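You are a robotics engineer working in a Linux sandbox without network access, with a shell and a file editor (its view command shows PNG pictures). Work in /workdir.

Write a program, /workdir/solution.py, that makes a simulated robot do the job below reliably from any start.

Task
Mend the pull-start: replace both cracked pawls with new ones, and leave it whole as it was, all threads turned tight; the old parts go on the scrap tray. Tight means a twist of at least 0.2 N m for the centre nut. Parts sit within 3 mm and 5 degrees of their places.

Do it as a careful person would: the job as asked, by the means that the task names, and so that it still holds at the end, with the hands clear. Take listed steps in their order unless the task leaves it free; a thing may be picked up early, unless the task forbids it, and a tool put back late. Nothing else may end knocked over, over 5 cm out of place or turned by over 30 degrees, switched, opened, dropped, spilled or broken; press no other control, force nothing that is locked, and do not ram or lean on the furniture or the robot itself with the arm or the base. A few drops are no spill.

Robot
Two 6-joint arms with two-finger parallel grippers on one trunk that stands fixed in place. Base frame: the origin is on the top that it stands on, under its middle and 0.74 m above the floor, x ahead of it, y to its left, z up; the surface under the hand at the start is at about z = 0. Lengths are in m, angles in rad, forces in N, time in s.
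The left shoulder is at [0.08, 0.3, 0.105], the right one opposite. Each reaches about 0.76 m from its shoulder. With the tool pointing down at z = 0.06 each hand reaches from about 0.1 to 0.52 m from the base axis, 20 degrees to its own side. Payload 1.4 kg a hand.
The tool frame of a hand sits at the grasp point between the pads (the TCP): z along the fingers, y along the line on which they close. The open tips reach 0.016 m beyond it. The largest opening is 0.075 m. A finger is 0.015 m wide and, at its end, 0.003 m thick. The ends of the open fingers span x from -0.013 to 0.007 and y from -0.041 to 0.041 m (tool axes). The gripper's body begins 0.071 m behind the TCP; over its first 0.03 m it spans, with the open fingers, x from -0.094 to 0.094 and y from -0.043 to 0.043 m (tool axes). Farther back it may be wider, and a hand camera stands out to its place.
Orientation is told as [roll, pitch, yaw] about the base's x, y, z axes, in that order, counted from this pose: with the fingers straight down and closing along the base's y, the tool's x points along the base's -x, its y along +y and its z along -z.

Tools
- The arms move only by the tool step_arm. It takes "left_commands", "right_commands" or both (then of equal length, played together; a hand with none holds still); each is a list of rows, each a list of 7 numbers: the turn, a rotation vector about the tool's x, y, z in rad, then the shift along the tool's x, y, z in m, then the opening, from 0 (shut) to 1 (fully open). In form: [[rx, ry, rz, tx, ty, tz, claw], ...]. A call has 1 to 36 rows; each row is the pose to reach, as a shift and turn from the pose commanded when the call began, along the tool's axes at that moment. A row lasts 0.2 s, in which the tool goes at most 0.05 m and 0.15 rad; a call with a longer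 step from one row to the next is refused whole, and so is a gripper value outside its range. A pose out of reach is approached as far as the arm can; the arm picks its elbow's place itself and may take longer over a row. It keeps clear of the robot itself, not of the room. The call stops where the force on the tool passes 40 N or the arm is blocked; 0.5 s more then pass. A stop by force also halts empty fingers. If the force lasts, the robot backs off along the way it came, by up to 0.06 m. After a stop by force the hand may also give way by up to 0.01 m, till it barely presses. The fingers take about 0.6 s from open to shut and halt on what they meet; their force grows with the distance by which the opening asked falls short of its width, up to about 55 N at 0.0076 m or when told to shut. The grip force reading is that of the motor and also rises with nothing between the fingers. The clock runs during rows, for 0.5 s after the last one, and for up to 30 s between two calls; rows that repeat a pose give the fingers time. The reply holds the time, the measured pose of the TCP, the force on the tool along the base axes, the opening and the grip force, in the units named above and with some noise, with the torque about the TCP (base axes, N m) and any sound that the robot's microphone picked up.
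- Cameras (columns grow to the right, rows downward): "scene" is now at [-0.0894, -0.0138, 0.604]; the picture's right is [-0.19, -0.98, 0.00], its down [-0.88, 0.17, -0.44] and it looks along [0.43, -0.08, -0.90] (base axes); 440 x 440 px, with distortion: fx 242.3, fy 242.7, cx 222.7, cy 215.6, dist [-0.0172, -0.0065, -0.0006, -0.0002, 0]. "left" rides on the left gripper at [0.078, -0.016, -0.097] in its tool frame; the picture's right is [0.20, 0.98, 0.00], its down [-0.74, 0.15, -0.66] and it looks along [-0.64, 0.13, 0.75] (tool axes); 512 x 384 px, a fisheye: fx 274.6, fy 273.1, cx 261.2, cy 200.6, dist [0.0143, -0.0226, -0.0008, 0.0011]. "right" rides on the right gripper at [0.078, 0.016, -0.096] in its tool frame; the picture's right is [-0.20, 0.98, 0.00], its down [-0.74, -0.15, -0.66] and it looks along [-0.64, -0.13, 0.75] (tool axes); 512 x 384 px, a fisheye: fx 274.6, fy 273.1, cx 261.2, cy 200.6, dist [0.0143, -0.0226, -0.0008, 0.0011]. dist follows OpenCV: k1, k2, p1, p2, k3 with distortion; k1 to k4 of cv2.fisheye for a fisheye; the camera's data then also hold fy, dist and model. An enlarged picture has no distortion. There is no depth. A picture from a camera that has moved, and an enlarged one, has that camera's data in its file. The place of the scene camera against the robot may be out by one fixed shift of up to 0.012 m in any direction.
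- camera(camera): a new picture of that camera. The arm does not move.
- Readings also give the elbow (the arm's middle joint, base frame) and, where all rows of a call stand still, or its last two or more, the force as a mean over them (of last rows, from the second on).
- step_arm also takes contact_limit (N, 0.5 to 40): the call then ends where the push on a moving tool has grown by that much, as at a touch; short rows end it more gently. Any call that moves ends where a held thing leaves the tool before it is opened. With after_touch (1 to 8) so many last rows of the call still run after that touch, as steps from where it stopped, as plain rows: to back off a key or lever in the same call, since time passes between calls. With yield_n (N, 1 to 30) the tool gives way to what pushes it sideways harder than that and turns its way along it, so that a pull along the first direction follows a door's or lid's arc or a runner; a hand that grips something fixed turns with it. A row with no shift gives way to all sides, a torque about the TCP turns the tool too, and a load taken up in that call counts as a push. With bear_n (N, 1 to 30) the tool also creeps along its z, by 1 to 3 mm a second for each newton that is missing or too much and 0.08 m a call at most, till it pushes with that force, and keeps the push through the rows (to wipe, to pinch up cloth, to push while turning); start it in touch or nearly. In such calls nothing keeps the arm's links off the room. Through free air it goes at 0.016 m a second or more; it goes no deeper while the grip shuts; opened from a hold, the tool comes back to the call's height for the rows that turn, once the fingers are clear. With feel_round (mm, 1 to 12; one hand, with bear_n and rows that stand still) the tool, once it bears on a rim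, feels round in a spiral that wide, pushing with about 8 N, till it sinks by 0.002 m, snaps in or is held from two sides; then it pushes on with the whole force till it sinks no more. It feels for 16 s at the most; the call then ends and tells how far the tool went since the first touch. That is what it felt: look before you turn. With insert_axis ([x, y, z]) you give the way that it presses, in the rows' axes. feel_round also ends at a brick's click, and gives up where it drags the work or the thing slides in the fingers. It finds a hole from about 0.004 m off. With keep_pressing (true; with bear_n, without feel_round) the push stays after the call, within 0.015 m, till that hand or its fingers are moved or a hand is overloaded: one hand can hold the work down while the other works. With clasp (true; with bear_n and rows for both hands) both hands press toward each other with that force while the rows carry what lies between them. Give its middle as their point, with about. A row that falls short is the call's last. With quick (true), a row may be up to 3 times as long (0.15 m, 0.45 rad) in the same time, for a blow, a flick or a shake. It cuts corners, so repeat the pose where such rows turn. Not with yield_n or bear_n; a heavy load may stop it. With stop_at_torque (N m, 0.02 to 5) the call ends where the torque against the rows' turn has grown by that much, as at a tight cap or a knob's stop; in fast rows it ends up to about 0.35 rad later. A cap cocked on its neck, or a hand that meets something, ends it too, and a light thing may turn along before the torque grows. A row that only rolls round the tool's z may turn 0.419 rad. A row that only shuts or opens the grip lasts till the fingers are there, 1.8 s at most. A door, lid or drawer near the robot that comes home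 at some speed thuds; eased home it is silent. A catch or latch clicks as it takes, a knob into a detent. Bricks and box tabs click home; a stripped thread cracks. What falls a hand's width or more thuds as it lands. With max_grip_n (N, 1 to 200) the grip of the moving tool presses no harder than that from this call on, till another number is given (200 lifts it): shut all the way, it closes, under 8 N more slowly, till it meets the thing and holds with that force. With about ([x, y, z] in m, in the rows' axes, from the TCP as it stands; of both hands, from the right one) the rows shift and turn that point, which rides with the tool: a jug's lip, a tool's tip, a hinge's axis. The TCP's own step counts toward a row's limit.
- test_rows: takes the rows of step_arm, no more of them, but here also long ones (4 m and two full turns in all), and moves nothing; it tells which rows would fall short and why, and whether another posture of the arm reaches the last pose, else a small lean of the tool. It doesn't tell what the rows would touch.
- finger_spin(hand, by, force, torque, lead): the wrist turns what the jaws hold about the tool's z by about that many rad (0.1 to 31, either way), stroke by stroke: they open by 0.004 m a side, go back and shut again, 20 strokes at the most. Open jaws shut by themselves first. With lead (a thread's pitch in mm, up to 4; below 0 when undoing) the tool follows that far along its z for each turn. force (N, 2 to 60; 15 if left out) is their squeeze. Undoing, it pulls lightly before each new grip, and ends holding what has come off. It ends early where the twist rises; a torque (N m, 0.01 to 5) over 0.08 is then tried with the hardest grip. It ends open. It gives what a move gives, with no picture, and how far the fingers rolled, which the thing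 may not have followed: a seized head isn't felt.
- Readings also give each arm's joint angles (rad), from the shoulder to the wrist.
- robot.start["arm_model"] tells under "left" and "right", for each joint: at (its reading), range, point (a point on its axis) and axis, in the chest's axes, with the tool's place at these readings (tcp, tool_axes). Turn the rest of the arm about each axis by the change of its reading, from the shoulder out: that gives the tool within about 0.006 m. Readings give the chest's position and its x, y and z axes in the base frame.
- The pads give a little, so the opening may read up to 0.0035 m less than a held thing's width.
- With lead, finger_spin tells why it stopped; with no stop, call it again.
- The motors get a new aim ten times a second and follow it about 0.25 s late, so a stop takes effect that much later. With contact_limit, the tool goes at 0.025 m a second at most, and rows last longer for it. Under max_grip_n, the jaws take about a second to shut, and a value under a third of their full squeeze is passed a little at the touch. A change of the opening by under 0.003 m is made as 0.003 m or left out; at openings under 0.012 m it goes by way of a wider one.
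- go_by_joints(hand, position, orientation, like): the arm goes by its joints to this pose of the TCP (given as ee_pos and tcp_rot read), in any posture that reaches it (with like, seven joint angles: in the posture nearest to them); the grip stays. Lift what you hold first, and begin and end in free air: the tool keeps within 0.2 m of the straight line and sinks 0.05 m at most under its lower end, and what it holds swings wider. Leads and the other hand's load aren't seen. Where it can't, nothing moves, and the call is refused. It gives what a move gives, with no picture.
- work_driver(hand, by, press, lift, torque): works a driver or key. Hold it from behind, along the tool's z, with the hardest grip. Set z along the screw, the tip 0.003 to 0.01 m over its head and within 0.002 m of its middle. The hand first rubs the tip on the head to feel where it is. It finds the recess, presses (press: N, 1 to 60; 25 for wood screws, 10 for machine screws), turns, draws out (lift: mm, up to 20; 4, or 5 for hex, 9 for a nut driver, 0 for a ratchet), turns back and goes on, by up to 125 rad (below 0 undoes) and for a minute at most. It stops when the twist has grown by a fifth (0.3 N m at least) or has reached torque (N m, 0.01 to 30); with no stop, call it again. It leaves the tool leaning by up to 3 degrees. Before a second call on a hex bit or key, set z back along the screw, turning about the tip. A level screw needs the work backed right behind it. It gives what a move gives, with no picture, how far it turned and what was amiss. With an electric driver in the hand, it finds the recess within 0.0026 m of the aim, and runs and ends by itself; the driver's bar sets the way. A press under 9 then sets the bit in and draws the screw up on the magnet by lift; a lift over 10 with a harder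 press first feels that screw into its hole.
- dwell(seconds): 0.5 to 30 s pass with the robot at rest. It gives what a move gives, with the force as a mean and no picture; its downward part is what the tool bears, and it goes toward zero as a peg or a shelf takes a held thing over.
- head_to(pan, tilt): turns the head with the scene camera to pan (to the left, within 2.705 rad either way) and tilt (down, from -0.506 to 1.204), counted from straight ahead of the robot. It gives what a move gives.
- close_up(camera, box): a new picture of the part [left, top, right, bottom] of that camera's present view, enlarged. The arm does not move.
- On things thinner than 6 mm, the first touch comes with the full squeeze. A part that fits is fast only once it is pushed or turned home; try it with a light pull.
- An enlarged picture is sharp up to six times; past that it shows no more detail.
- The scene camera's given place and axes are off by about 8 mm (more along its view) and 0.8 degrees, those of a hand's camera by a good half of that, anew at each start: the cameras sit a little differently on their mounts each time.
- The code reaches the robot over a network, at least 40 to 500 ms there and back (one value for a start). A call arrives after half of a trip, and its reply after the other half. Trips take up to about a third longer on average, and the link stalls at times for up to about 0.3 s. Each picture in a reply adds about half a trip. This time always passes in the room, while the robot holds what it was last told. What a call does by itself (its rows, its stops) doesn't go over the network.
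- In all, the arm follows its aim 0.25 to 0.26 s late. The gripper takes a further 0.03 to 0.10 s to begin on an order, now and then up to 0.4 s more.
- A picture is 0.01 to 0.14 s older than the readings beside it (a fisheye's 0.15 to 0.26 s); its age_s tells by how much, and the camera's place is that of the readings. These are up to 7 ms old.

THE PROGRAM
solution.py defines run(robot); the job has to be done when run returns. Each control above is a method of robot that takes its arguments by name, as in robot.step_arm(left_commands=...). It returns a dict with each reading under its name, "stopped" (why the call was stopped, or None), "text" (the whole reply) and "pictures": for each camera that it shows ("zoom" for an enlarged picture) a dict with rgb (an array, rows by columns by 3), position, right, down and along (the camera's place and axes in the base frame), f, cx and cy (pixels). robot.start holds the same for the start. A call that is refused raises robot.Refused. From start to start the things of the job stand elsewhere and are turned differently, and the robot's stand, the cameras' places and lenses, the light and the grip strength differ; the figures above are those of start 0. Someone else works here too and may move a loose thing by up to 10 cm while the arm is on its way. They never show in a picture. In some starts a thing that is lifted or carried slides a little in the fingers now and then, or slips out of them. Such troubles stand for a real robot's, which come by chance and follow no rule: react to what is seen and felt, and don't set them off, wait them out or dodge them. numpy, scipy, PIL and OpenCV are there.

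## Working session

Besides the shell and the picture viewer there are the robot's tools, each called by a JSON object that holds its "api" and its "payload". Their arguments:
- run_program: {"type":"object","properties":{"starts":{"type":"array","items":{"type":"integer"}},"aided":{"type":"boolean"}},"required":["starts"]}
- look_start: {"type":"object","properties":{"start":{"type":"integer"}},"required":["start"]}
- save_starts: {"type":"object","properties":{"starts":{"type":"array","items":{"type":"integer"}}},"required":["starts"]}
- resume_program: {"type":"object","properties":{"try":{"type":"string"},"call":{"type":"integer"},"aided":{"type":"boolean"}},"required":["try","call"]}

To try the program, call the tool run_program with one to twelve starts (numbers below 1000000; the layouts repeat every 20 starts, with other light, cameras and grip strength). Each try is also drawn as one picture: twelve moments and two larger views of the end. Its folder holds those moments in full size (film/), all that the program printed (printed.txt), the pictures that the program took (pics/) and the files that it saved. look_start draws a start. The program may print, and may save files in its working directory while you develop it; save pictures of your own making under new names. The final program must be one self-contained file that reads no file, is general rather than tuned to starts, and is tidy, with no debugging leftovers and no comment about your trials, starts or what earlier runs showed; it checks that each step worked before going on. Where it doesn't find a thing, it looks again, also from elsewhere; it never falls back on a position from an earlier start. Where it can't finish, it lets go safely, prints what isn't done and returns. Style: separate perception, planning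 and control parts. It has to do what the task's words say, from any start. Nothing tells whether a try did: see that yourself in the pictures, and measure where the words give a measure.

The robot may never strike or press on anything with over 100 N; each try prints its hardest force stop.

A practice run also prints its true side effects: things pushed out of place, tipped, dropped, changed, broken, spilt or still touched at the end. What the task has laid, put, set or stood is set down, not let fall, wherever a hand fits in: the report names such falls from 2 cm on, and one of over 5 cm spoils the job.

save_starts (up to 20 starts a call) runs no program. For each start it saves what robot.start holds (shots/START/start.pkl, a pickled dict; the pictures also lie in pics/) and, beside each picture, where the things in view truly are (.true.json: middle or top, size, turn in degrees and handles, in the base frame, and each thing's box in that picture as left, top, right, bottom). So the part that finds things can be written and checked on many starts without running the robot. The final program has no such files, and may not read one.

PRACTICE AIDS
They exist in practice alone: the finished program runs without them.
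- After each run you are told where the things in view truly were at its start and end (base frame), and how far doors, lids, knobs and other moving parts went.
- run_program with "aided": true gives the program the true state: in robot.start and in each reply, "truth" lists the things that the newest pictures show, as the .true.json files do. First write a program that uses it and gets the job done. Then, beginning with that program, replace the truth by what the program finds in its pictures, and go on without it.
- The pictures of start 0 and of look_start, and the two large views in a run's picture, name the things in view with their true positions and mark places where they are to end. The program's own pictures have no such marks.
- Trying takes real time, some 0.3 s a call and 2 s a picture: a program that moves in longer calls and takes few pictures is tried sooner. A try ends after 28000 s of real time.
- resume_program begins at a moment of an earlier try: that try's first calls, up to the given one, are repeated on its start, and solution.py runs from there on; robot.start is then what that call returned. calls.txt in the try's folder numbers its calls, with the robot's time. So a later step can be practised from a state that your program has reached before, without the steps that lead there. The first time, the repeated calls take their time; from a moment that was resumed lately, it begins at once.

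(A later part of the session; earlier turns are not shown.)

```bash
cd /workdir && cat src/30_bench.py src/50_eyes.py
```

```text
# ---------------------------------------------------------------------------------------------
# Perception: what is known about the bench
# ---------------------------------------------------------------------------------------------

TRAY_FLOOR = 2 * MM
PITCH = 1.25 * MM
# Where the parts sit, in the housing's axes.
PAWL_SEATS = [turn(UP * angle) @ flat(25 * MM, 0, REEL_TOP, 75 * DEG) @ shift(*-PAWL_HOLE)
              for angle in (np.pi, 0)]
RETAINER_SEAT, WASHER_SEAT, NUT_SEAT = (shift(z=height * MM) for height in (53, 65, 72))
THREAD_START = shift(z=79.5 * MM)
LOOSE_ON_STUD = {RETAINER.name: RETAINER_SEAT, WASHER.name: WASHER_SEAT, NUT.name: THREAD_START}
# The two plain lugs, and the pose of a hand that holds one of them and leans outward.
LUGS = [turn(UP * angle * DEG) for angle in (120, 240)]
LUG_GRIP = flat(83.3 * MM, 0, 20.6 * MM, np.pi) @ POINTING_DOWN @ turn([0, -40 * DEG, 0]) @ shift(z=-TIP)
LUG_WIDTH = 20 * MM


class Housing:
    """Where the loose housing stands, and whether it may have been pushed since it was seen."""

    def __init__(self, pose):
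        self.pose, self.touched = pose, False


class Thing:
    """A loose thing.  It lies on the bench or rides on a carrier: the housing, the tray or an arm."""

    def __init__(self, kind, local, carrier=None):
        self.kind, self.local, self.carrier = kind, local, carrier
        self.missed = []               # the grips that were tried on it in vain

    @property
    def pose(self):
        return self.local if self.carrier is None else self.carrier.pose @ self.local

    def settle(self, pose, carrier):
        self.local, self.carrier = pose if carrier is None else inverse(carrier.pose) @ pose, carrier

    def underside(self):
        """Points all over its foot, in its own axes."""
        contour = self.kind.outline.contour.points[::4]
        return np.vstack([contour * share for share in (1, 0.65, 0.3)])


def box(low_x, high_x, half_width):
    return np.array([(low_x, -half_width, 0), (high_x, -half_width, 0), (high_x, half_width, 0),
                     (low_x, half_width, 0)])


def hand_points(opening):
    """Points on the underside of the fingers and of the hand's body, in the tool's axes."""
    rise, share, side = np.meshgrid(np.arange(0, 0.07, 0.004), np.linspace(0, 1, 7), (-1, 1))
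    x = 5 * MM - share * (11.5 * MM + np.minimum(0.95 * rise, 0.05))
    thickness = np.maximum(3 * MM + 0.19 * rise, 0.42 * rise - 2 * MM) * (1 - 0.5 * share)
    fingers = [np.stack([x, side * (opening / 2 + depth), TIP - rise], -1) for depth in (0, thickness)]
    body = np.stack(np.meshgrid(np.linspace(-0.094, 0.094, 20), np.linspace(-0.043, 0.043, 9), -0.071), -1)
    return np.vstack([points.reshape(-1, 3) for points in fingers + [body]])


class Terrain:
    """The height of whatever stands on the table, as a map."""
    CELL, CORNER, SHAPE = 2 * MM, np.array([-0.2, -0.7]), (700, 500)

    def __init__(self, solids, margin):
        self.heights = np.zeros(self.SHAPE, np.float32)
        for corners, top, hollow in sorted(solids, key=lambda solid: solid[1]):
            cells = [self._cells(corners)]
            if hollow:
                cv2.polylines(self.heights, cells, True, float(top), 2)
            else:
                cv2.fillPoly(self.heights, cells, float(top))
        size = 2 * round(margin / self.CELL) + 1
        self.heights = cv2.dilate(self.heights, cv2.getStructuringElement(cv2.MORPH_ELLIPSE, (size, size)))

    def _cells(self, points):
        return np.round((points[:, :2] - self.CORNER) / self.CELL).astype(np.int32)

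    def under(self, points):
        columns, rows = np.clip(self._cells(points), 0, np.array(self.SHAPE[::-1]) - 1).T
        return self.heights[rows, columns]

    def clearance(self, points):
        return (points[:, 2] - self.under(points)).min()


class Bench:
    """The job board, laid out round the place where the housing was first seen, and the things on it."""
    BOARD = box(-0.12, 0.19, 0.36)

    def __init__(self, housing_pose):
        self.board = housing_pose
        self.housing = Housing(housing_pose)
        self.old_pawls = [Thing(OLD_PAWL, seat, self.housing) for seat in PAWL_SEATS]
        self.retainer = Thing(RETAINER, RETAINER_SEAT, self.housing)
        self.washer = Thing(WASHER, WASHER_SEAT, self.housing)
        self.nut = Thing(NUT, NUT_SEAT, self.housing)
        self.new_pawls, self.tray = [], None

    @property
    def things(self):
        tray = [self.tray] if self.tray else []
        return self.old_pawls + self.new_pawls + [self.retainer, self.washer, self.nut] + tray

    def inside_board(self, point):
        """How far a point is inside the board's edge, and that edge's outward direction."""
        local = carry(inverse(self.board), point)[:2]
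        depths = np.r_[local - self.BOARD[0, :2], self.BOARD[2, :2] - local]
        ways = np.vstack([-self.board[:3, :2].T, self.board[:3, :2].T])
        return depths.min(), ways[np.argmin(depths)]

    def floor(self, point):
        """The height of what a thing at this point lies on, and the carrier that this belongs to."""
        if apart(shift(*point), self.housing.pose) < Rim.outer + 6 * MM:
            return REEL_TOP, self.housing
        if self.tray and np.all(np.abs(carry(inverse(self.tray.pose), point)[:2]) < TRAY_CONTOUR.points.max(0)[:2]):
            return self.tray.pose[2, 3] + TRAY_FLOOR, self.tray
        return BOARD_TOP * (self.inside_board(point)[0] > -3 * MM), None

    def on_stud(self, point):
        return apart(shift(*point), self.housing.pose) < 7 * MM

    def resting(self, kind, point, yaw):
        """How a thing lies that was let go over this point: on the stud, level, or across the board's edge."""
        if kind.name in LOOSE_ON_STUD and self.on_stud(point):
            return self.housing.pose @ LOOSE_ON_STUD[kind.name]
        depth, outward = self.inside_board(point)
        height = BOARD_TOP * (depth > -3 * MM) if kind is TRAY else self.floor(point)[0]
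        level = flat(*point[:2], height, yaw)
        overhang = (carry(level, kind.outline.contour.points) - point) @ outward - depth
        if height > 0 or overhang.min() > -MM:
            return level
        edge = np.r_[point[:2], BOARD_TOP] + depth * outward
        tilt = np.arcsin(min(BOARD_TOP / overhang.max(), 0.7))
        return shift(*edge) @ turn(np.cross(UP, outward) * tilt) @ shift(*-edge) @ raised(level, BOARD_TOP)

    def terrain(self, margin, without=None):
        def post(pose, radius, top):
            return carry(pose, disc(radius / MM).points), top, False

        housing = self.housing.pose
        solids = [(carry(self.board, self.BOARD), BOARD_TOP, False),
                  (carry(housing, box(0, 0.13, 0.045)), REEL_TOP, False),
                  post(housing, 0.094, REEL_TOP), post(housing, 9 * MM, 53 * MM), post(housing, 4 * MM, STUD_TOP)]
        solids += [post(housing @ seat @ shift(*PAWL_HOLE), 2 * MM, PIN_TOP) for seat in PAWL_SEATS]
        # The robot's mast and feet, the leaflet behind the board, and what may stand beside the board.
        solids += [post(np.eye(4), 0.05, 0.05), post(np.eye(4), 0.025, 0.6)]
        solids += [post(shift(0.06, y), 0.055, 0.3) for y in (-0.3, 0.3)]
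        solids += [(carry(self.board, box(0.21 + depth, 0.5, 0.23)), 2.8 * depth + 0.03, False)
                   for depth in np.arange(0, 0.1, 0.01)]
        solids += [(carry(self.board @ shift(y=y), box(-0.12, 0.3, 0.1)), 0.15, False) for y in (-0.5, 0.5)]
        for thing in self.things:
            if thing is without:
                continue
            outline, pose = thing.kind.outline, thing.pose
            solids.append((carry(pose, outline.contour.points), pose[2, 3] + outline.levels[-1], thing is self.tray))
            if thing.kind.hub:
                solids.append(post(pose, thing.kind.hub[0], pose[2, 3] + thing.kind.hub[1]))
        return Terrain(solids, margin)


# ---------------------------------------------------------------------------------------------
# Perception: looking with the head and with the hands
# ---------------------------------------------------------------------------------------------

SURE = 0.6                         # the share of an outline that has to agree with the picture
LEANING = 8 * DEG                  # a thing that is tilted less is taken to lie level


def blobs(mask, least):
    """The pixels (column, row) of each connected patch, the largest first."""
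    labels, count = ndimage.label(mask)
    sizes = np.bincount(labels.ravel(), minlength=count + 1)
    order = [n for n in np.argsort(-sizes) if n and sizes[n] >= least]
    return [np.argwhere(labels == n)[:, ::-1] for n in order[:12]]


def is_green(view):
    r, g, b = np.moveaxis(view.rgb, -1, 0)
    return (g - b > 0.3 * g) & (g - r > 0.12 * g) & (g > 25)


def grounded(view, bench, kind, guess):
    """The guess, slid along the line of sight till it rests on something."""
    middle = kind.outline.middle
    pixel, point = view.pixels(middle, guess), carry(guess, middle)
    if kind.name in LOOSE_ON_STUD:
        higher = view.on_level(pixel, LOOSE_ON_STUD[kind.name][2, 3] + middle[2])
        if bench.on_stud(higher):
            return flat(*(higher - middle))
    for _ in range(4):
        pose = bench.resting(kind, point, yaw_of(guess))
        centre = carry(pose, middle)
        point = point + (view.on_level(pixel, centre[2]) - centre) * [1, 1, 0]
    return pose


def recognise(view, kind, guess, hidden=None):
    """The best fit of a thing that lies about as guessed, or else leans on something."""
    outline = kind.outline
    tilt = 3 if tilt_of(guess) > LEANING else 0.2
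    spin = 10 if outline.period else 0.1
    height = 0.3 if view.pose[2, 3] > 0.4 else 3       # from afar a thing's size says little about its height
    best = outline.match(view, guess, spread([tilt, tilt, spin], [5, 5, height]), hidden=hidden)
    if best.support > SURE or kind is TRAY:
        return best
    fits = [outline.match(view, guess @ turn(np.array([np.cos(way), np.sin(way), 0]) * 20 * DEG),
                          spread([10, 10, spin], [5, 5, 3]), hidden=hidden, first_reach=2.5) for way in TURN[::30]]
    leaning = max(fits, key=lambda fit: fit.support)
    return leaning if leaning.support > best.support + 0.15 else best


class Camera:
    """Takes whole and enlarged pictures."""

    def __init__(self, robot, name):
        self.robot, self.name = robot, name
        self.whole = View(robot.start["pictures"][name])

    def take(self):
        self.whole = View(self.robot.camera(camera=self.name)["pictures"][self.name])
        return self.whole

    def enlarge(self, point, radius):
        """A close-up round a point of the last whole picture."""
        size = self.whole.size
        half = np.clip(radius / MM * self.whole.pixels_per_mm(shift(*point)), size[0] / 12, size[1] / 2 - 1)
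        middle = np.clip(self.whole.pixels(np.array(point)), half, size - half)
        box = [int(value) for value in np.r_[middle - half, middle + half]]
        view = View(self.robot.close_up(camera=self.name, box=box)["pictures"]["zoom"])
        view.pose = self.whole.pose @ inverse(self.whole.told_pose) @ view.told_pose
        record("view", name=self.name, view=pack(view))  # DEV
        return view


class Head(Camera):
    """The scene camera, whose pose is put right by the rim."""

    def __init__(self, robot):
        super().__init__(robot, "scene")
        self.error = np.eye(4)

    def take(self):
        view = super().take()
        view.pose = view.told_pose @ self.error
        return view

    def find_housing(self):
        """The pose of the housing, level and with its foot on the table's plane."""
        view = self.take()
        patches = blobs(ndimage.binary_closing(is_green(view), iterations=2), 60)
        for patch in patches[:4]:
            points = view.on_level(patch, Rim.height)[:, :2]
            low, high = points.min(0), points.max(0)
            if not 0.11 < (high - low).max() < 0.24:
                continue
            close = self.enlarge(np.r_[(low + high) / 2, Rim.height], 0.115)
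            fit = self._fit_rim(close, (low + high) / 2)
            if fit.support > 0.6:
                housing = flat(*fit.pose[:2, 3], 0, yaw_of(fit.pose))
                self.error = inverse(close.told_pose) @ housing @ inverse(fit.pose) @ close.pose
                view.pose = view.told_pose @ self.error
                return housing
        return None

    def look_round(self, attempt):
        """Turns the head a little, to see from elsewhere."""
        pan, tilt = (-0.3, 1.1) if attempt % 2 else (0.15, 1.0)
        self.robot.head_to(pan=pan, tilt=tilt)

    def find(self, bench, kind, near, known):
        """Yields the poses of things of a kind, other than the known ones, starting near a pose."""
        self.take()
        tiles = [bench.board @ shift(x, y, BOARD_TOP) for x in (-0.13, 0.09) for y in (-0.26, 0, 0.26)]
        for tile in sorted(tiles, key=lambda tile: apart(tile, near)):
            view = self.whole if kind is TRAY else self.enlarge(tile[:3, 3], 0.16)
            for guess in kind.outline.search(view, tile, 0.14):
                if any(apart(guess, pose) < 0.015 for pose in known):
                    continue
                guess = grounded(view, bench, kind, guess)
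                if recognise(view, kind, guess).support < 0.7 * SURE:
                    continue
                fit = recognise(self.enlarge(guess[:3, 3], 1.5 * kind.outline.radius), kind, guess)
                note("head", kind.name, dm(to_twist(fit.pose)), round(fit.support, 2))  # DEV
                if fit.support > SURE and not any(apart(fit.pose, pose) < 0.012 for pose in known):
                    known = known + [fit.pose]
                    yield fit.pose

    @staticmethod
    def _fit_rim(view, middle):
        points = view.on_level(np.argwhere(is_green(view))[:, ::-1], Rim.height)[:, :2]
        for width in (0.03, 0.015, 0.008, 0.005):
            offsets = points - middle
            miss = np.linalg.norm(offsets, axis=1) - (Rim.inner + Rim.outer) / 2
            near = np.abs(miss) < width
            if near.sum() < 50:
                return Fit(np.eye(4), None, 0.0, 0)
            middle = middle + np.linalg.lstsq(unit(offsets[near]), miss[near], rcond=None)[0]
        lugs = ((points - middle) @ [1, 1j])[(miss > 0.008) & (miss < 0.025)]
        third = np.angle(np.sum(unit(lugs[:, None]) ** 3)) / 3
        fits = [RIM.fit(view, flat(*middle, 0, third + k * 120 * DEG), spread(1.5, 12), (8, 5, 3, 2))
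                for k in range(3)]
        # Of the three lugs, the first is the one with the green rope guide beyond it.
        guide = [sample(view.shade("green"), view.pixels([[[0.096, 0, 0.028]]], fit.pose)).item() for fit in fits]
        return fits[int(np.argmax(guide))]


class Hand(Camera):
    """An arm's camera.  Each whole picture that shows the rim corrects the arm's calibration."""

    def __init__(self, arm, bench):
        super().__init__(arm.robot, arm.side)
        self.arm, self.bench, self.housing = arm, bench, bench.housing
        self.calibrated = False

    def hidden(self):
        return behind_fingers(self.whole.pose @ inverse(self.arm.mount), self.arm.opening, self.whole.pose[:3, 3])

    def find_fingers(self, view, reach):
        """Measures where the camera sits on the hand; false if the fingers are not made out."""
        view.pose, fingers = self.arm.mount, Fingers(self.arm.opening)
        fit = fingers.fit(view, fingers.slide(view, np.eye(4), reach), spread(0.3, 5), (6, 4, 3, 2), np.eye(4))
        note("fingers", self.name, dm(to_twist(fit.pose)), round(fit.support, 2))  # DEV
        if fit.support > 0.75:
            self.arm.mount = inverse(fit.pose) @ self.arm.mount
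        return fit.support > 0.75

    def look(self):
        """A whole picture; true if the rim in it has put the arm's pose right."""
        arm, view = self.arm, self.take()
        view.pose = arm.pose @ arm.mount
        seen = self._sight_rim(view)
        view.pose = arm.pose @ arm.mount
        record("view", name=self.name, view=pack(view), joints=arm.joints, opening=arm.opening, mount=arm.mount, seen=seen)  # DEV
        return seen

    def locate(self, thing):
        """Sees just where a thing lies that should be near the fingers."""
        if not self.look() and thing.carrier is self.housing:
            raise Lost(self.housing)
        kind, hidden = thing.kind, self.hidden()
        view = self.enlarge(carry(thing.pose, kind.outline.middle), kind.outline.radius + 18 * MM)
        best = Fit(None, None, 0.0, 0)
        for guess in kind.outline.search(view, thing.pose, 18 * MM, hidden)[:3]:
            if thing.carrier is None:
                guess = grounded(view, self.bench, kind, guess)
            fit = recognise(view, kind, guess, hidden)
            note("locate", kind.name, dm(to_twist(inverse(thing.pose) @ fit.pose)), round(fit.support, 2))  # DEV
            record("fit", what="locate", name=kind.name, guess=thing.pose, pose=fit.pose, support=fit.support, housing=self.housing.pose)  # DEV
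            best = max(best, fit, key=lambda fit: fit.support)
            if best.support > 0.8:
                break
        if best.support < SURE:
            raise Lost(thing)
        carrier = None if kind is TRAY else self.bench.floor(best.pose[:3, 3])[1]
        thing.settle(best.pose if carrier or kind is TRAY else self._sight_floor(best.pose), carrier)

    def measure_held(self, part):
        """Sees, after a look, how the part sits between the pads; false if it is not made out."""
        outline, hidden = part.kind.outline, self.hidden()
        view = self.enlarge(carry(part.pose, outline.middle), outline.radius + 10 * MM)
        square = turn(UP * (0 if outline.period else yaw_of(inverse(part.local) @ POINTING_DOWN)))
        expected = part.pose @ square
        fits = []
        for pitch in np.array([0, 12, -12, 25, -25]) * DEG:
            start = expected @ turn([0, pitch, 0])
            for pose in (start, outline.slide(view, start, 7 * view.pixels_per_mm(start), hidden)):
                fits.append(outline.match(view, pose, spread([0.7, 6, 0.7], [3, 0.5, 3]), start, hidden, 2.5))
            fit = max(fits, key=lambda fit: fit.support)
            if fit.support > 0.8:
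                break
        note("held", part.kind.name, len(fits), dm(to_twist(inverse(expected) @ fit.pose)), round(fit.support, 2))  # DEV
        record("fit", what="held", name=part.kind.name, guess=expected, pose=fit.pose, support=fit.support, housing=self.housing.pose)  # DEV
        if fit.support > SURE:
            part.settle(fit.pose @ inverse(square), self.arm)
        return fit.support > SURE

    def _sight_floor(self, pose):
        """Puts the arm's height right by a part that lies flat; returns the part's pose as it then is."""
        arm, point = self.arm, pose[:3, 3]
        miss, tool = self.bench.floor(point)[0] - point[2], arm.pose
        if tilt_of(pose) > 3 * DEG or abs(miss) > 8 * MM or abs(self.bench.inside_board(point)[0]) < 0.012:
            return pose
        to_tool = twist_map(inverse(tool) @ shift(*point))
        arm.calibration.sighted(arm.joints, raised(tool, miss),
                                to_tool @ np.diag(spread(20, [200, 200, 0.8]) ** 2) @ to_tool.T)
        note("   floor", round(miss / MM, 1), dm(to_twist(inverse(tool) @ arm.pose)))  # DEV
        return arm.pose @ inverse(tool) @ pose

    def _sight_rim(self, view):
        arm, housing = self.arm, self.housing.pose
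        tool, hidden = arm.pose, self.hidden()
        if self.housing.touched and self.calibrated and apart(tool, housing) > 0.1:
            return False
        to_housing = twist_map(inverse(housing) @ tool)
        doubt = np.sqrt(np.diag(to_housing @ arm.calibration.doubt(arm.joints) @ to_housing.T))
        if self.housing.touched:
            doubt = np.hypot(doubt, spread([0, 0, 4], [3, 3, 0]))
        unsure = 3 * doubt[3:].max() / MM * view.pixels_per_mm(housing)
        start = housing
        if unsure > 4:
            start = RIM.slide(view, housing, min(unsure, 45), hidden)
        reaches, doubt = (9, 6, 4, 2.5, 1.5) if unsure > 8 else (5, 3, 1.5), 2 * doubt + spread(0.2, 1)
        fit = RIM.fit(view, start, doubt, reaches, housing, hidden, noise=0.5)
        if self.housing.touched:
            turned = RIM.fit(view, RIM.spin(view, fit.pose, 58 * DEG, hidden), doubt, (5, 3, 1.5), None, hidden, 0.5)
            note("   spin", fit.count, turned.count, round(yaw_of(inverse(fit.pose) @ turned.pose) / DEG, 1))  # DEV
            fit = turned if turned.count > fit.count + 7 else fit
        note("rim", self.name, round(unsure, 1), fit.count, round(fit.support, 2), dm(to_twist(inverse(tool) @ housing @ inverse(fit.pose) @ tool)))  # DEV
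        if fit.count < 50 or fit.support < 0.6:
            return False
        if self.housing.touched:
            axis = carry(fit.pose, (0, 0, Rim.height))
            housing = self.housing.pose = flat(*axis[:2], 0, yaw_of(fit.pose))
            self.housing.touched = False
        to_tool = np.linalg.inv(to_housing)
        cover = to_tool @ np.linalg.inv(fit.information + np.diag(spread(20, 100) ** -2.0)) @ to_tool.T
        arm.calibration.sighted(arm.joints, housing @ inverse(fit.pose) @ tool,
                                cover + np.diag(spread(0.05, 0.05) ** 2))
        record("sighting", side=self.name, joints=arm.joints, tool=housing @ inverse(fit.pose) @ tool, cover=cover)  # DEV
        return True
```

```bash
cd /workdir && cat src/40_arm.py src/60_planner.py
```

```text
# ---------------------------------------------------------------------------------------------
# Control: the arms
# ---------------------------------------------------------------------------------------------

JOINTS = [0, 1, 3, 4, 5, 6]        # the third of the seven readings belongs to no joint


class Linkage:
    """An arm's geometry, as the robot's own readings have it."""

    def __init__(self, start, side):
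        model, chest = start["arm_model"][side], np.array(start["chest position"])
        self.rest = np.array(model["at"])[JOINTS]
        self.limits = np.array(model["range"])[JOINTS]
        self.points = np.array(model["point"])[JOINTS] + chest
        self.axes = unit(np.array(model["axis"])[JOINTS])
        self.tool = pose_of(square_up(np.array(model["tool_axes"]).T), np.array(model["tcp"]) + chest)

    def chain(self, joints):
        """The tool's pose, and a point on each joint's axis with that axis."""
        pose, points, axes = np.eye(4), np.empty((6, 3)), np.empty((6, 3))
        for n, (point, axis, angle) in enumerate(zip(self.points, self.axes, joints - self.rest)):
            points[n], axes[n] = carry(pose, point), pose[:3, :3] @ axis
            step = turn(axis * angle)
            step[:3, 3] = point - step[:3, :3] @ point
            pose = pose @ step
        return pose @ self.tool, points, axes

    def pose(self, joints):
        return self.chain(joints)[0]

    def jacobian(self, joints):
        pose, points, axes = self.chain(joints)
        return np.vstack([axes.T, np.cross(axes, pose[:3, 3] - points).T])

    def weight_torques(self, joints):
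        """Roughly what the arm's own weight asks of each joint, in N m."""
        pose, points, axes = self.chain(joints)
        middles = np.vstack([(points[1:4] + points[2:5]) / 2, points[5], carry(pose, (-0.03, 0, -0.1))])
        weights = np.outer([1.4, 1.0, 0.45, 0.4, 0.8], -9.81 * UP)
        return np.array([np.cross(middles[max(n - 1, 0):] - points[n], weights[max(n - 1, 0):]).sum(0)
                         @ axes[n] for n in range(6)])

    def solve(self, goal, joints, pose=None):
        """The joint angles near these that bring the tool to the goal, or None."""
        for _ in range(25):
            now = (pose or self.pose)(joints)
            miss = np.r_[to_twist(goal @ inverse(now))[:3], goal[:3, 3] - now[:3, 3]]
            if np.abs(miss).max() < 1e-5:
                return joints
            jacobian = self.jacobian(joints)
            step = np.linalg.solve(jacobian.T @ jacobian + 1e-6 * np.eye(6), jacobian.T @ miss)
            joints = joints + step / max(1.0, np.abs(step).max() / 0.5)
        return None

    def refine(self, joints, told):
        """The joint angles that agree best with their own coarse readings and the tool's."""
        now, weights = self.pose(joints), 1 / spread(0.06, 0.08)
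        miss = np.r_[to_twist(told @ inverse(now))[:3], told[:3, 3] - now[:3, 3]]
        system = np.vstack([weights[:, None] * self.jacobian(joints), np.eye(6) / (0.07 * DEG)])
        return joints + np.linalg.lstsq(system, np.r_[weights * miss, np.zeros(6)], rcond=None)[0]

    def margin(self, joints):
        return min((joints - self.limits[:, 0]).min(), (self.limits[:, 1] - joints).min())


class Calibration:
    """A Kalman filter for where the tool truly is, given the joints' readings.

    Its state: the joints' zero errors, their give under weight, the pose of the arm's foot, the
    pose of the hand on the wrist, and a small drift that only holds near the last sighting.
    """
    DRIFT = spread([0.12, 0.12, 0.25], 0.4)

    def __init__(self, linkage):
        self.linkage = linkage
        self.state = np.r_[np.zeros(6), np.array([0, 0.1, 0.15, 1.1, 0.8, 0]) * DEG, np.zeros(18)]
        self.cover = np.diag(np.r_[np.full(6, 1.8 * DEG), np.array([0.01, 0.1, 0.15, 0.4, 0.5, 0.01]) * DEG,
                                   spread([0.4, 0.4, 1.0], [10, 10, 3]), spread(0.4, 1.0), self.DRIFT] ** 2)

    def pose(self, joints, state=None):
        zero, give, foot, hand, drift = np.split(self.state if state is None else state, 5)
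        bent = joints + zero + give * self.linkage.weight_torques(joints)
        return from_twist(foot) @ self.linkage.pose(bent) @ from_twist(hand + drift)

    def _slopes(self, joints):
        back = inverse(self.pose(joints))
        return np.stack([to_twist(back @ self.pose(joints, self.state + nudge))
                         for nudge in np.eye(30) * 1e-6], -1) / 1e-6

    def doubt(self, joints):
        """The covariance of the tool's pose, in its own axes."""
        slopes = self._slopes(joints)
        return slopes @ self.cover @ slopes.T

    def moved(self, joint_travel):
        keep = 0.9 * np.exp(-joint_travel / 0.3)
        self.state[24:] *= keep
        self.cover[24:] *= keep
        self.cover[:, 24:] *= keep
        self.cover[24:, 24:] += (1 - keep ** 2) * np.diag(self.DRIFT ** 2)

    def sighted(self, joints, tool, cover):
        """Takes in a measured pose of the tool, with its covariance in the tool's axes."""
        slopes = self._slopes(joints)
        miss = to_twist(inverse(self.pose(joints)) @ tool)
        gain = self.cover @ slopes.T @ np.linalg.inv(slopes @ self.cover @ slopes.T + cover)
        self.state += gain @ miss
        self.cover = (np.eye(30) - gain @ slopes) @ self.cover


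def twist_map(pose):
    """Turns a twist in the axes of a frame at this pose into the same motion in the outer axes."""
    rotation = pose[:3, :3]
    return np.block([[rotation, np.zeros((3, 3))], [np.cross(pose[:3, 3], rotation.T).T, rotation]])


class Arm:
    """One arm: moves its tool to true poses, leading each joint by as much as its friction holds."""
    ROWS, ROW_SHIFT, ROW_TURN = 36, 30 * MM, 0.12

    def __init__(self, robot, side):
        self.robot, self.side = robot, side
        self.linkage = Linkage(robot.start, side)
        self.calibration = Calibration(self.linkage)
        self.joints = self.linkage.rest
        self.read(robot.start)
        self.aim = self.joints
        self.claw = 1.0
        self.lead = np.outer([-1, 1], [0.006, 0.007, 0.007, 0.007, 0.005, 0.008])
        self.told_mount = inverse(self.told) @ View(robot.start["pictures"][side]).told_pose
        self.mount = self.told_mount

    def read(self, reply):
        self.reply = reply
        self.told = (shift(*reply[self.side + "_ee_pos"])
                     @ pose_of(Rotation.from_euler("xyz", reply[self.side + "_tcp_rot"]).as_matrix())
                     @ POINTING_DOWN)
        joints = self.linkage.refine(np.array(reply[self.side + "_joint angles"])[JOINTS], self.told)
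        self.calibration.moved(np.abs(joints - self.joints).max())
        self.joints = joints
        self.opening = reply[self.side + "_grip_width"]
        self.force = np.array(reply[self.side + "_ft_force"])
        self.moment = np.array(reply[self.side + "_moment"])
        return reply

    @property
    def pose(self):
        return self.calibration.pose(self.joints)

    @property
    def neutral(self):
        return self.lead.mean(0)

    @property
    def squeezes(self):
        return self.claw * FULL_OPENING < self.opening - 1.5 * MM

    @property
    def foot(self):
        return shift(*self.linkage.points[0, :2])

    def bearing(self, pose):
        """The direction in which a pose lies from the arm's foot."""
        return np.arctan2(pose[1, 3] - self.foot[1, 3], pose[0, 3] - self.foot[0, 3])

    def roll(self, tool):
        """How far a downward tool is turned away from its bearing."""
        return wrap(yaw_of(tool @ POINTING_DOWN) - self.bearing(tool))

    def solve(self, goal, near=None):
        """Joint angles for a true pose; the wrist is first turned the way that stays in its range."""
        if near is None:
            near = self.linkage.rest + np.r_[self.bearing(goal) * self.linkage.axes[0, 2], 0, 0, 0, 0,
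                                             self.roll(goal) * self.linkage.axes[5, 2]]
        return self.linkage.solve(goal, near, self.calibration.pose)

    def margin(self, goal):
        """How far the joints stay from their limits at this pose."""
        hopeful = apart(goal, self.foot) < 0.6 and abs(self.roll(goal)) < 135 * DEG
        joints = self.solve(goal) if hopeful else None
        return -1.0 if joints is None else self.linkage.margin(joints)

    def within_limits(self, joints):
        return np.clip(joints, *(self.linkage.limits + [0.003, -0.003]).T)

    def play(self, aims, claws=None, **options):
        """Sends joint aims, a row each."""
        claws = [self.claw] * len(aims) if claws is None else claws
        for first in range(0, len(aims), self.ROWS):
            back = inverse(self.linkage.pose(self.aim))
            part = [self.within_limits(aim) for aim in aims[first:first + self.ROWS]]
            rows = [[float(value) for value in np.r_[to_twist(back @ self.linkage.pose(aim)), claw]]
                    for aim, claw in zip(part, claws[first:])]
            before = self.joints  # DEV
            wall = time.time()  # DEV
            try:
                self.read(self.robot.step_arm(**{self.side + "_commands": rows}, **options))
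            except self.robot.Refused as refusal:
                raise Hindered(f"a move of the {self.side} arm was refused") from refusal
            self.aim, self.claw = part[-1], rows[-1][6]
            record("play", wall=time.time() - wall, now=wall, side=self.side, before=before, aims=np.array(part), q=self.joints, F=self.force, M=self.moment, w=self.opening, lead=self.lead.copy(), t=self.reply["time_s"], stopped=self.reply["stopped"], text=self.reply["text"], pose=self.pose)  # DEV
            if self.reply["stopped"]:
                self.aim = self.joints
                return False
        return True

    def route(self, goal, pace=1.0, since=None):
        """Joint angles, a row apart, along the straight way to the goal."""
        since = self.joints if since is None else since
        start, end = self.calibration.pose(since), self.solve(goal)
        if end is None or self.linkage.margin(end) < -0.2:
            raise Trouble(f"the {self.side} arm cannot reach a place")
        length = np.linalg.norm(goal[:3, 3] - start[:3, 3])
        rows = int(max(length / self.ROW_SHIFT / pace, 1))
        while True:
            route = [since]
            for share in np.arange(1, rows + 1) / rows:
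                near = since + share * (end - since)
                pose = self.calibration.pose(near)
                pose[:3, 3] = start[:3, 3] + share * (goal[:3, 3] - start[:3, 3])
                joints = self.solve(pose, near)
                route.append(near if joints is None else joints)
            excess = self.longest_step(route)
            if excess <= 1 or rows > 3 * self.ROWS:
                return route[1:]
            rows = int(rows * excess) + 1

    def longest_step(self, route):
        """The longest step along a route, as a share of what a row may take."""
        poses = [self.linkage.pose(self.within_limits(joints)) for joints in route]
        steps = np.array([to_twist(inverse(a) @ b) for a, b in zip(poses, poses[1:])])
        return max(np.linalg.norm(steps[:, :3], axis=1).max() / self.ROW_TURN,
                   np.linalg.norm(steps[:, 3:], axis=1).max() / (1.3 * self.ROW_SHIFT))

    def led(self, route):
        """The aims that take the joints along a route in spite of their friction, and their last ways."""
        way, aims = np.zeros(6), []
        for step, joints in zip(np.diff([self.joints] + route, axis=0), route):
            way = np.where(np.abs(step) > 0.0004, np.sign(step), way)
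            aims.append(joints + self.neutral + way * (self.lead[1] - self.neutral))
        return aims, way

    def follow(self, route, opening=None, free=True):
        """Runs through the joint angles and comes to rest on the last, with the motors slack."""
        aims, way = self.led(route)
        aims += [aims[-1]] * 2 + [route[-1] + self.neutral]
        done = self.play(aims, None if opening is None else [opening / FULL_OPENING] * len(aims))
        short = self.within_limits(route[-1]) - self.joints
        if done and free and np.abs(short).max() > 0.04:
            self.aim = self.joints + self.neutral
        elif done and free:
            learnt = 0.6 * np.clip(short, -0.006, 0.006) * np.array([way < 0, way > 0])
            self.lead = np.clip(self.lead + learnt, [[-0.022], [-0.004]], [[0.004], [0.022]])
        return done

    def move(self, goal, opening=None, pace=1.0):
        """Moves straight through free air."""
        return self.follow(self.route(goal, pace), opening)

    def home_in(self, goal, within):
        """Corrects the pose till the tool point is that near the goal."""
        for _ in range(5):
            miss = to_twist(inverse(self.pose) @ goal)
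            askew = np.linalg.norm(miss[:3]) > 0.8 * DEG
            if np.linalg.norm(miss[3:]) < within and not askew:
                break
            if askew or np.linalg.norm(miss[3:]) > 5 * MM:
                route = self.route(goal)
            else:
                step = np.linalg.solve(self.linkage.jacobian(self.joints)[3:, :3], goal[:3, 3] - self.pose[:3, 3])
                route = [self.joints + np.r_[step, 0, 0, 0]]
            if not self.follow(route):
                break
        note("   home", _, dm(to_twist(inverse(self.pose) @ goal)))  # DEV

    def lower(self, goal, pace=0.15):
        """Goes down to a pose where it may meet something; returns by how much it stays above it."""
        near = raised(goal, 12 * MM)
        route = self.route(near, 0.3) if self.pose[2, 3] > near[2, 3] + 8 * MM else []
        self.follow(route + self.route(goal, pace, route[-1] if route else None), free=False)
        note("   lower", round((self.pose[2, 3] - goal[2, 3]) / MM, 1), self.force)  # DEV
        return self.pose[2, 3] - goal[2, 3]

    def set_opening(self, opening, **options):
        self.play([self.aim] * 2, [opening / FULL_OPENING] * 2, **options)


# ---------------------------------------------------------------------------------------------
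# Planning: where parts may go, and which hand takes them there in which grip
# ---------------------------------------------------------------------------------------------

HOVER = 27 * MM                    # how high over its grip a hand looks at a part
PLAY = 11 * MM                     # by how much the fingers open wider than a part


class Seat:
    """A part's place on the housing, which it reaches down a pin or the stud."""

    def __init__(self, bench, local, post_top):
        self.carrier, self.local, self.post_top = bench.housing, local, post_top

    @property
    def pose(self):
        return self.carrier.pose @ self.local

    def poses(self, part):
        return [self.pose]

    def holds(self, part):
        miss = inverse(self.pose) @ part.pose
        askew = abs(yaw_of(miss)) if part.kind.outline.period else 0
        return (apart(miss, np.eye(4)) < 4 * MM and abs(miss[2, 3]) < 3.5 * MM
                and askew < 3 * DEG and tilt_of(miss) < 4 * DEG)


class TrayFloor:
    """The two halves of the scrap tray."""

    def __init__(self, bench):
        self.bench, self.carrier = bench, bench.tray

    def poses(self, part):
        tray = levelled(self.carrier.pose, np.zeros(3))
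        others = [thing.pose for thing in self.bench.things if thing.carrier is self.carrier and thing is not part]
        spots = [tray @ shift(x, 0, TRAY_FLOOR) for x in (-24 * MM, 24 * MM)]
        free = [spot for spot in spots if all(apart(spot, other) > 0.03 for other in others)]
        return [spot @ turn(UP * yaw) for spot in free or spots for yaw in TURN[::15]]

    def holds(self, part):
        return part.carrier is self.carrier


class Clearing:
    """Free spots on the board, those near a favourite point first."""

    def __init__(self, bench, favourite):
        self.bench, self.favourite, self.carrier = bench, shift(*favourite), None

    def spots(self, part):
        bench, room = self.bench, part.kind.outline.radius + 0.02
        terrain = bench.terrain(room, without=part)
        grid = np.stack(np.meshgrid(np.arange(-0.1, 0.19, 0.015), np.arange(-0.33, 0.34, 0.015), BOARD_TOP), -1)
        points = carry(bench.board, grid.reshape(-1, 3))
        points = points[terrain.under(points) < BOARD_TOP + MM]
        spots = []
        for point in sorted(points, key=lambda point: apart(shift(*point), self.favourite)):
            if bench.inside_board(point)[0] > room - 0.01 and all(apart(shift(*point), spot) > 0.04 for spot in spots):
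                spots.append(shift(*point))
                yield spots[-1]

    def poses(self, part):
        return [spot @ turn(UP * yaw) for spot in islice(self.spots(part), 1) for yaw in TURN[::20]]

    def holds(self, part):
        return part.carrier is None


Leg = namedtuple("Leg", "ease choice hand grip stop final")


class Planner:
    """Rates grips by how far the joints stay from their limits, and joins them into legs."""
    AMPLE, FAIR, LEAST = 0.3, 0.13, 0.0

    def __init__(self, bench, hands):
        self.bench, self.hands = bench, hands
        self.middle = Clearing(bench, (bench.board[0, 3] - 0.05, 0, 0))

    @staticmethod
    def grips(kind):
        """The tool's poses in a part's axes, each with what speaks against it."""
        yaws = (0, np.pi) if kind.outline.period else TURN[::15]
        return [(raised(flat(*kind.grip, yaw), 6.5 * MM * abs(np.sin(lean))) @ POINTING_DOWN
                 @ turn([0, lean, 0]) @ shift(z=-TIP), 0.35 * abs(lean))
                for lean in np.array([0, 10, -10, 20, -20]) * DEG for yaw in yaws]

    def ease(self, hand, tool, kind, terrain):
        """The joints' margin at a grip, or -1 where the hand has no room."""
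        if terrain.clearance(carry(tool, hand_points(kind.width + PLAY))) < 0:
            return -1.0
        margin = hand.arm.margin(raised(tool, HOVER))
        return min(margin, self.AMPLE) - 0.02 * abs(hand.arm.roll(tool))

    def _rate(self, part, poses, terrain, seated=False):
        """The ease of each pose of the part, hand and grip.  A pawl is seated with its hole in view."""
        kind = part.kind
        return np.array([[[-1.0 if seated and kind.outline.period and grip[0, 0] > 0
                           else self.ease(hand, pose @ grip, kind, terrain) - drawback
                           for grip, drawback in self.grips(kind)] for hand in self.hands] for pose in poses])

    @staticmethod
    def lying(part):
        """The pose by which a part is gripped."""
        return part.pose if tilt_of(part.pose) > LEANING else levelled(part.pose, part.kind.grip)

    def leg(self, part, destination, at_work):
        """How to take a part to its destination, or else to a spot from which it can get there."""
        terrain, seated = self.bench.terrain(2 * MM, without=part), isinstance(destination, Seat)
        goals = destination.poses(part)
        here = self._rate(part, [self.lying(part)], terrain)[0]
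        here[[hand is not at_work for hand in self.hands]] -= 0.02
        for choice in part.missed:
            here[choice] *= 0.5
        there = self._rate(part, goals, terrain, seated)
        best = self._best(part, np.minimum(here, there), goals, True)
        for spot in islice(self.middle.spots(part), 4):
            if best.ease > self.FAIR:
                break
            stops = [spot @ turn(UP * yaw) for yaw in TURN[::10]]
            between = self._rate(part, stops, terrain)
            onward = np.minimum(between, there.max(0)).max((1, 2))
            relay = self._best(part, np.minimum(np.minimum(here, between), onward[:, None, None]), stops, False)
            if relay.ease > best.ease + 0.03:
                best = relay
        if best.ease < self.LEAST:
            raise Trouble(f"no hand has room and reach for the {part.kind.name}")
        return best

    def _best(self, part, eases, stops, final):
        if not len(stops):
            return Leg(-1.0, None, None, None, None, final)
        stop, hand, grip = np.unravel_index(np.argmax(eases), eases.shape)
        return Leg(eases.max(), (hand, grip), self.hands[hand], self.grips(part.kind)[grip][0], stops[stop], final)

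    def release_pose(self, hand, part, poses):
        """Of these poses of a held part, the one that the hand reaches best as it holds it, or None."""
        terrain = self.bench.terrain(2 * MM, without=part)
        eases = [self.ease(hand, pose @ inverse(part.local), part.kind, terrain) for pose in poses]
        return poses[int(np.argmax(eases))] if max(eases, default=-1) > -0.05 else None

    def way(self, arm, goal, part=None, opening=None):
        """Joint angles to the goal that pass over whatever is in between, and no higher than need be."""
        terrain = self.bench.terrain(8 * MM, without=part)
        terrain.heights = terrain.heights.clip(BOARD_TOP + 0.024)    # loose things may have been moved
        points = hand_points(arm.opening if opening is None else max(arm.opening, opening))
        if part is not None:
            points = np.vstack([points, carry(part.local, part.underside())])
        poses = [arm.calibration.pose(joints) for joints in [arm.joints] + arm.route(goal, 0.8)]
        if apart(poses[0], goal) < 6 * MM and len(poses) < 4:
            return arm.route(goal)
        needs = []
        for start, end in zip(poses, poses[1:]):
            between = [blend(start, end, share) for share in (0, 0.33, 0.67, 1)]
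            needs.append(max(pose[2, 3] - terrain.clearance(carry(pose, points)) for pose in between) + 6 * MM)
        needs = np.minimum(ndimage.maximum_filter1d(needs + needs[-1:], 3, mode="nearest"), 0.2)
        route = [arm.joints]
        for number, (pose, need) in enumerate(zip(poses, needs)):
            lift = max(need - pose[2, 3], 0) if need < 0.2 else 0
            if number or lift:
                route += arm.route(raised(pose, lift), 1.0 if number else 0.4, route[-1])
            if lift and number in (0, len(poses) - 1):
                route.append(route[-1])
        return route[1:] + arm.route(goal, 0.5, route[-1])
```

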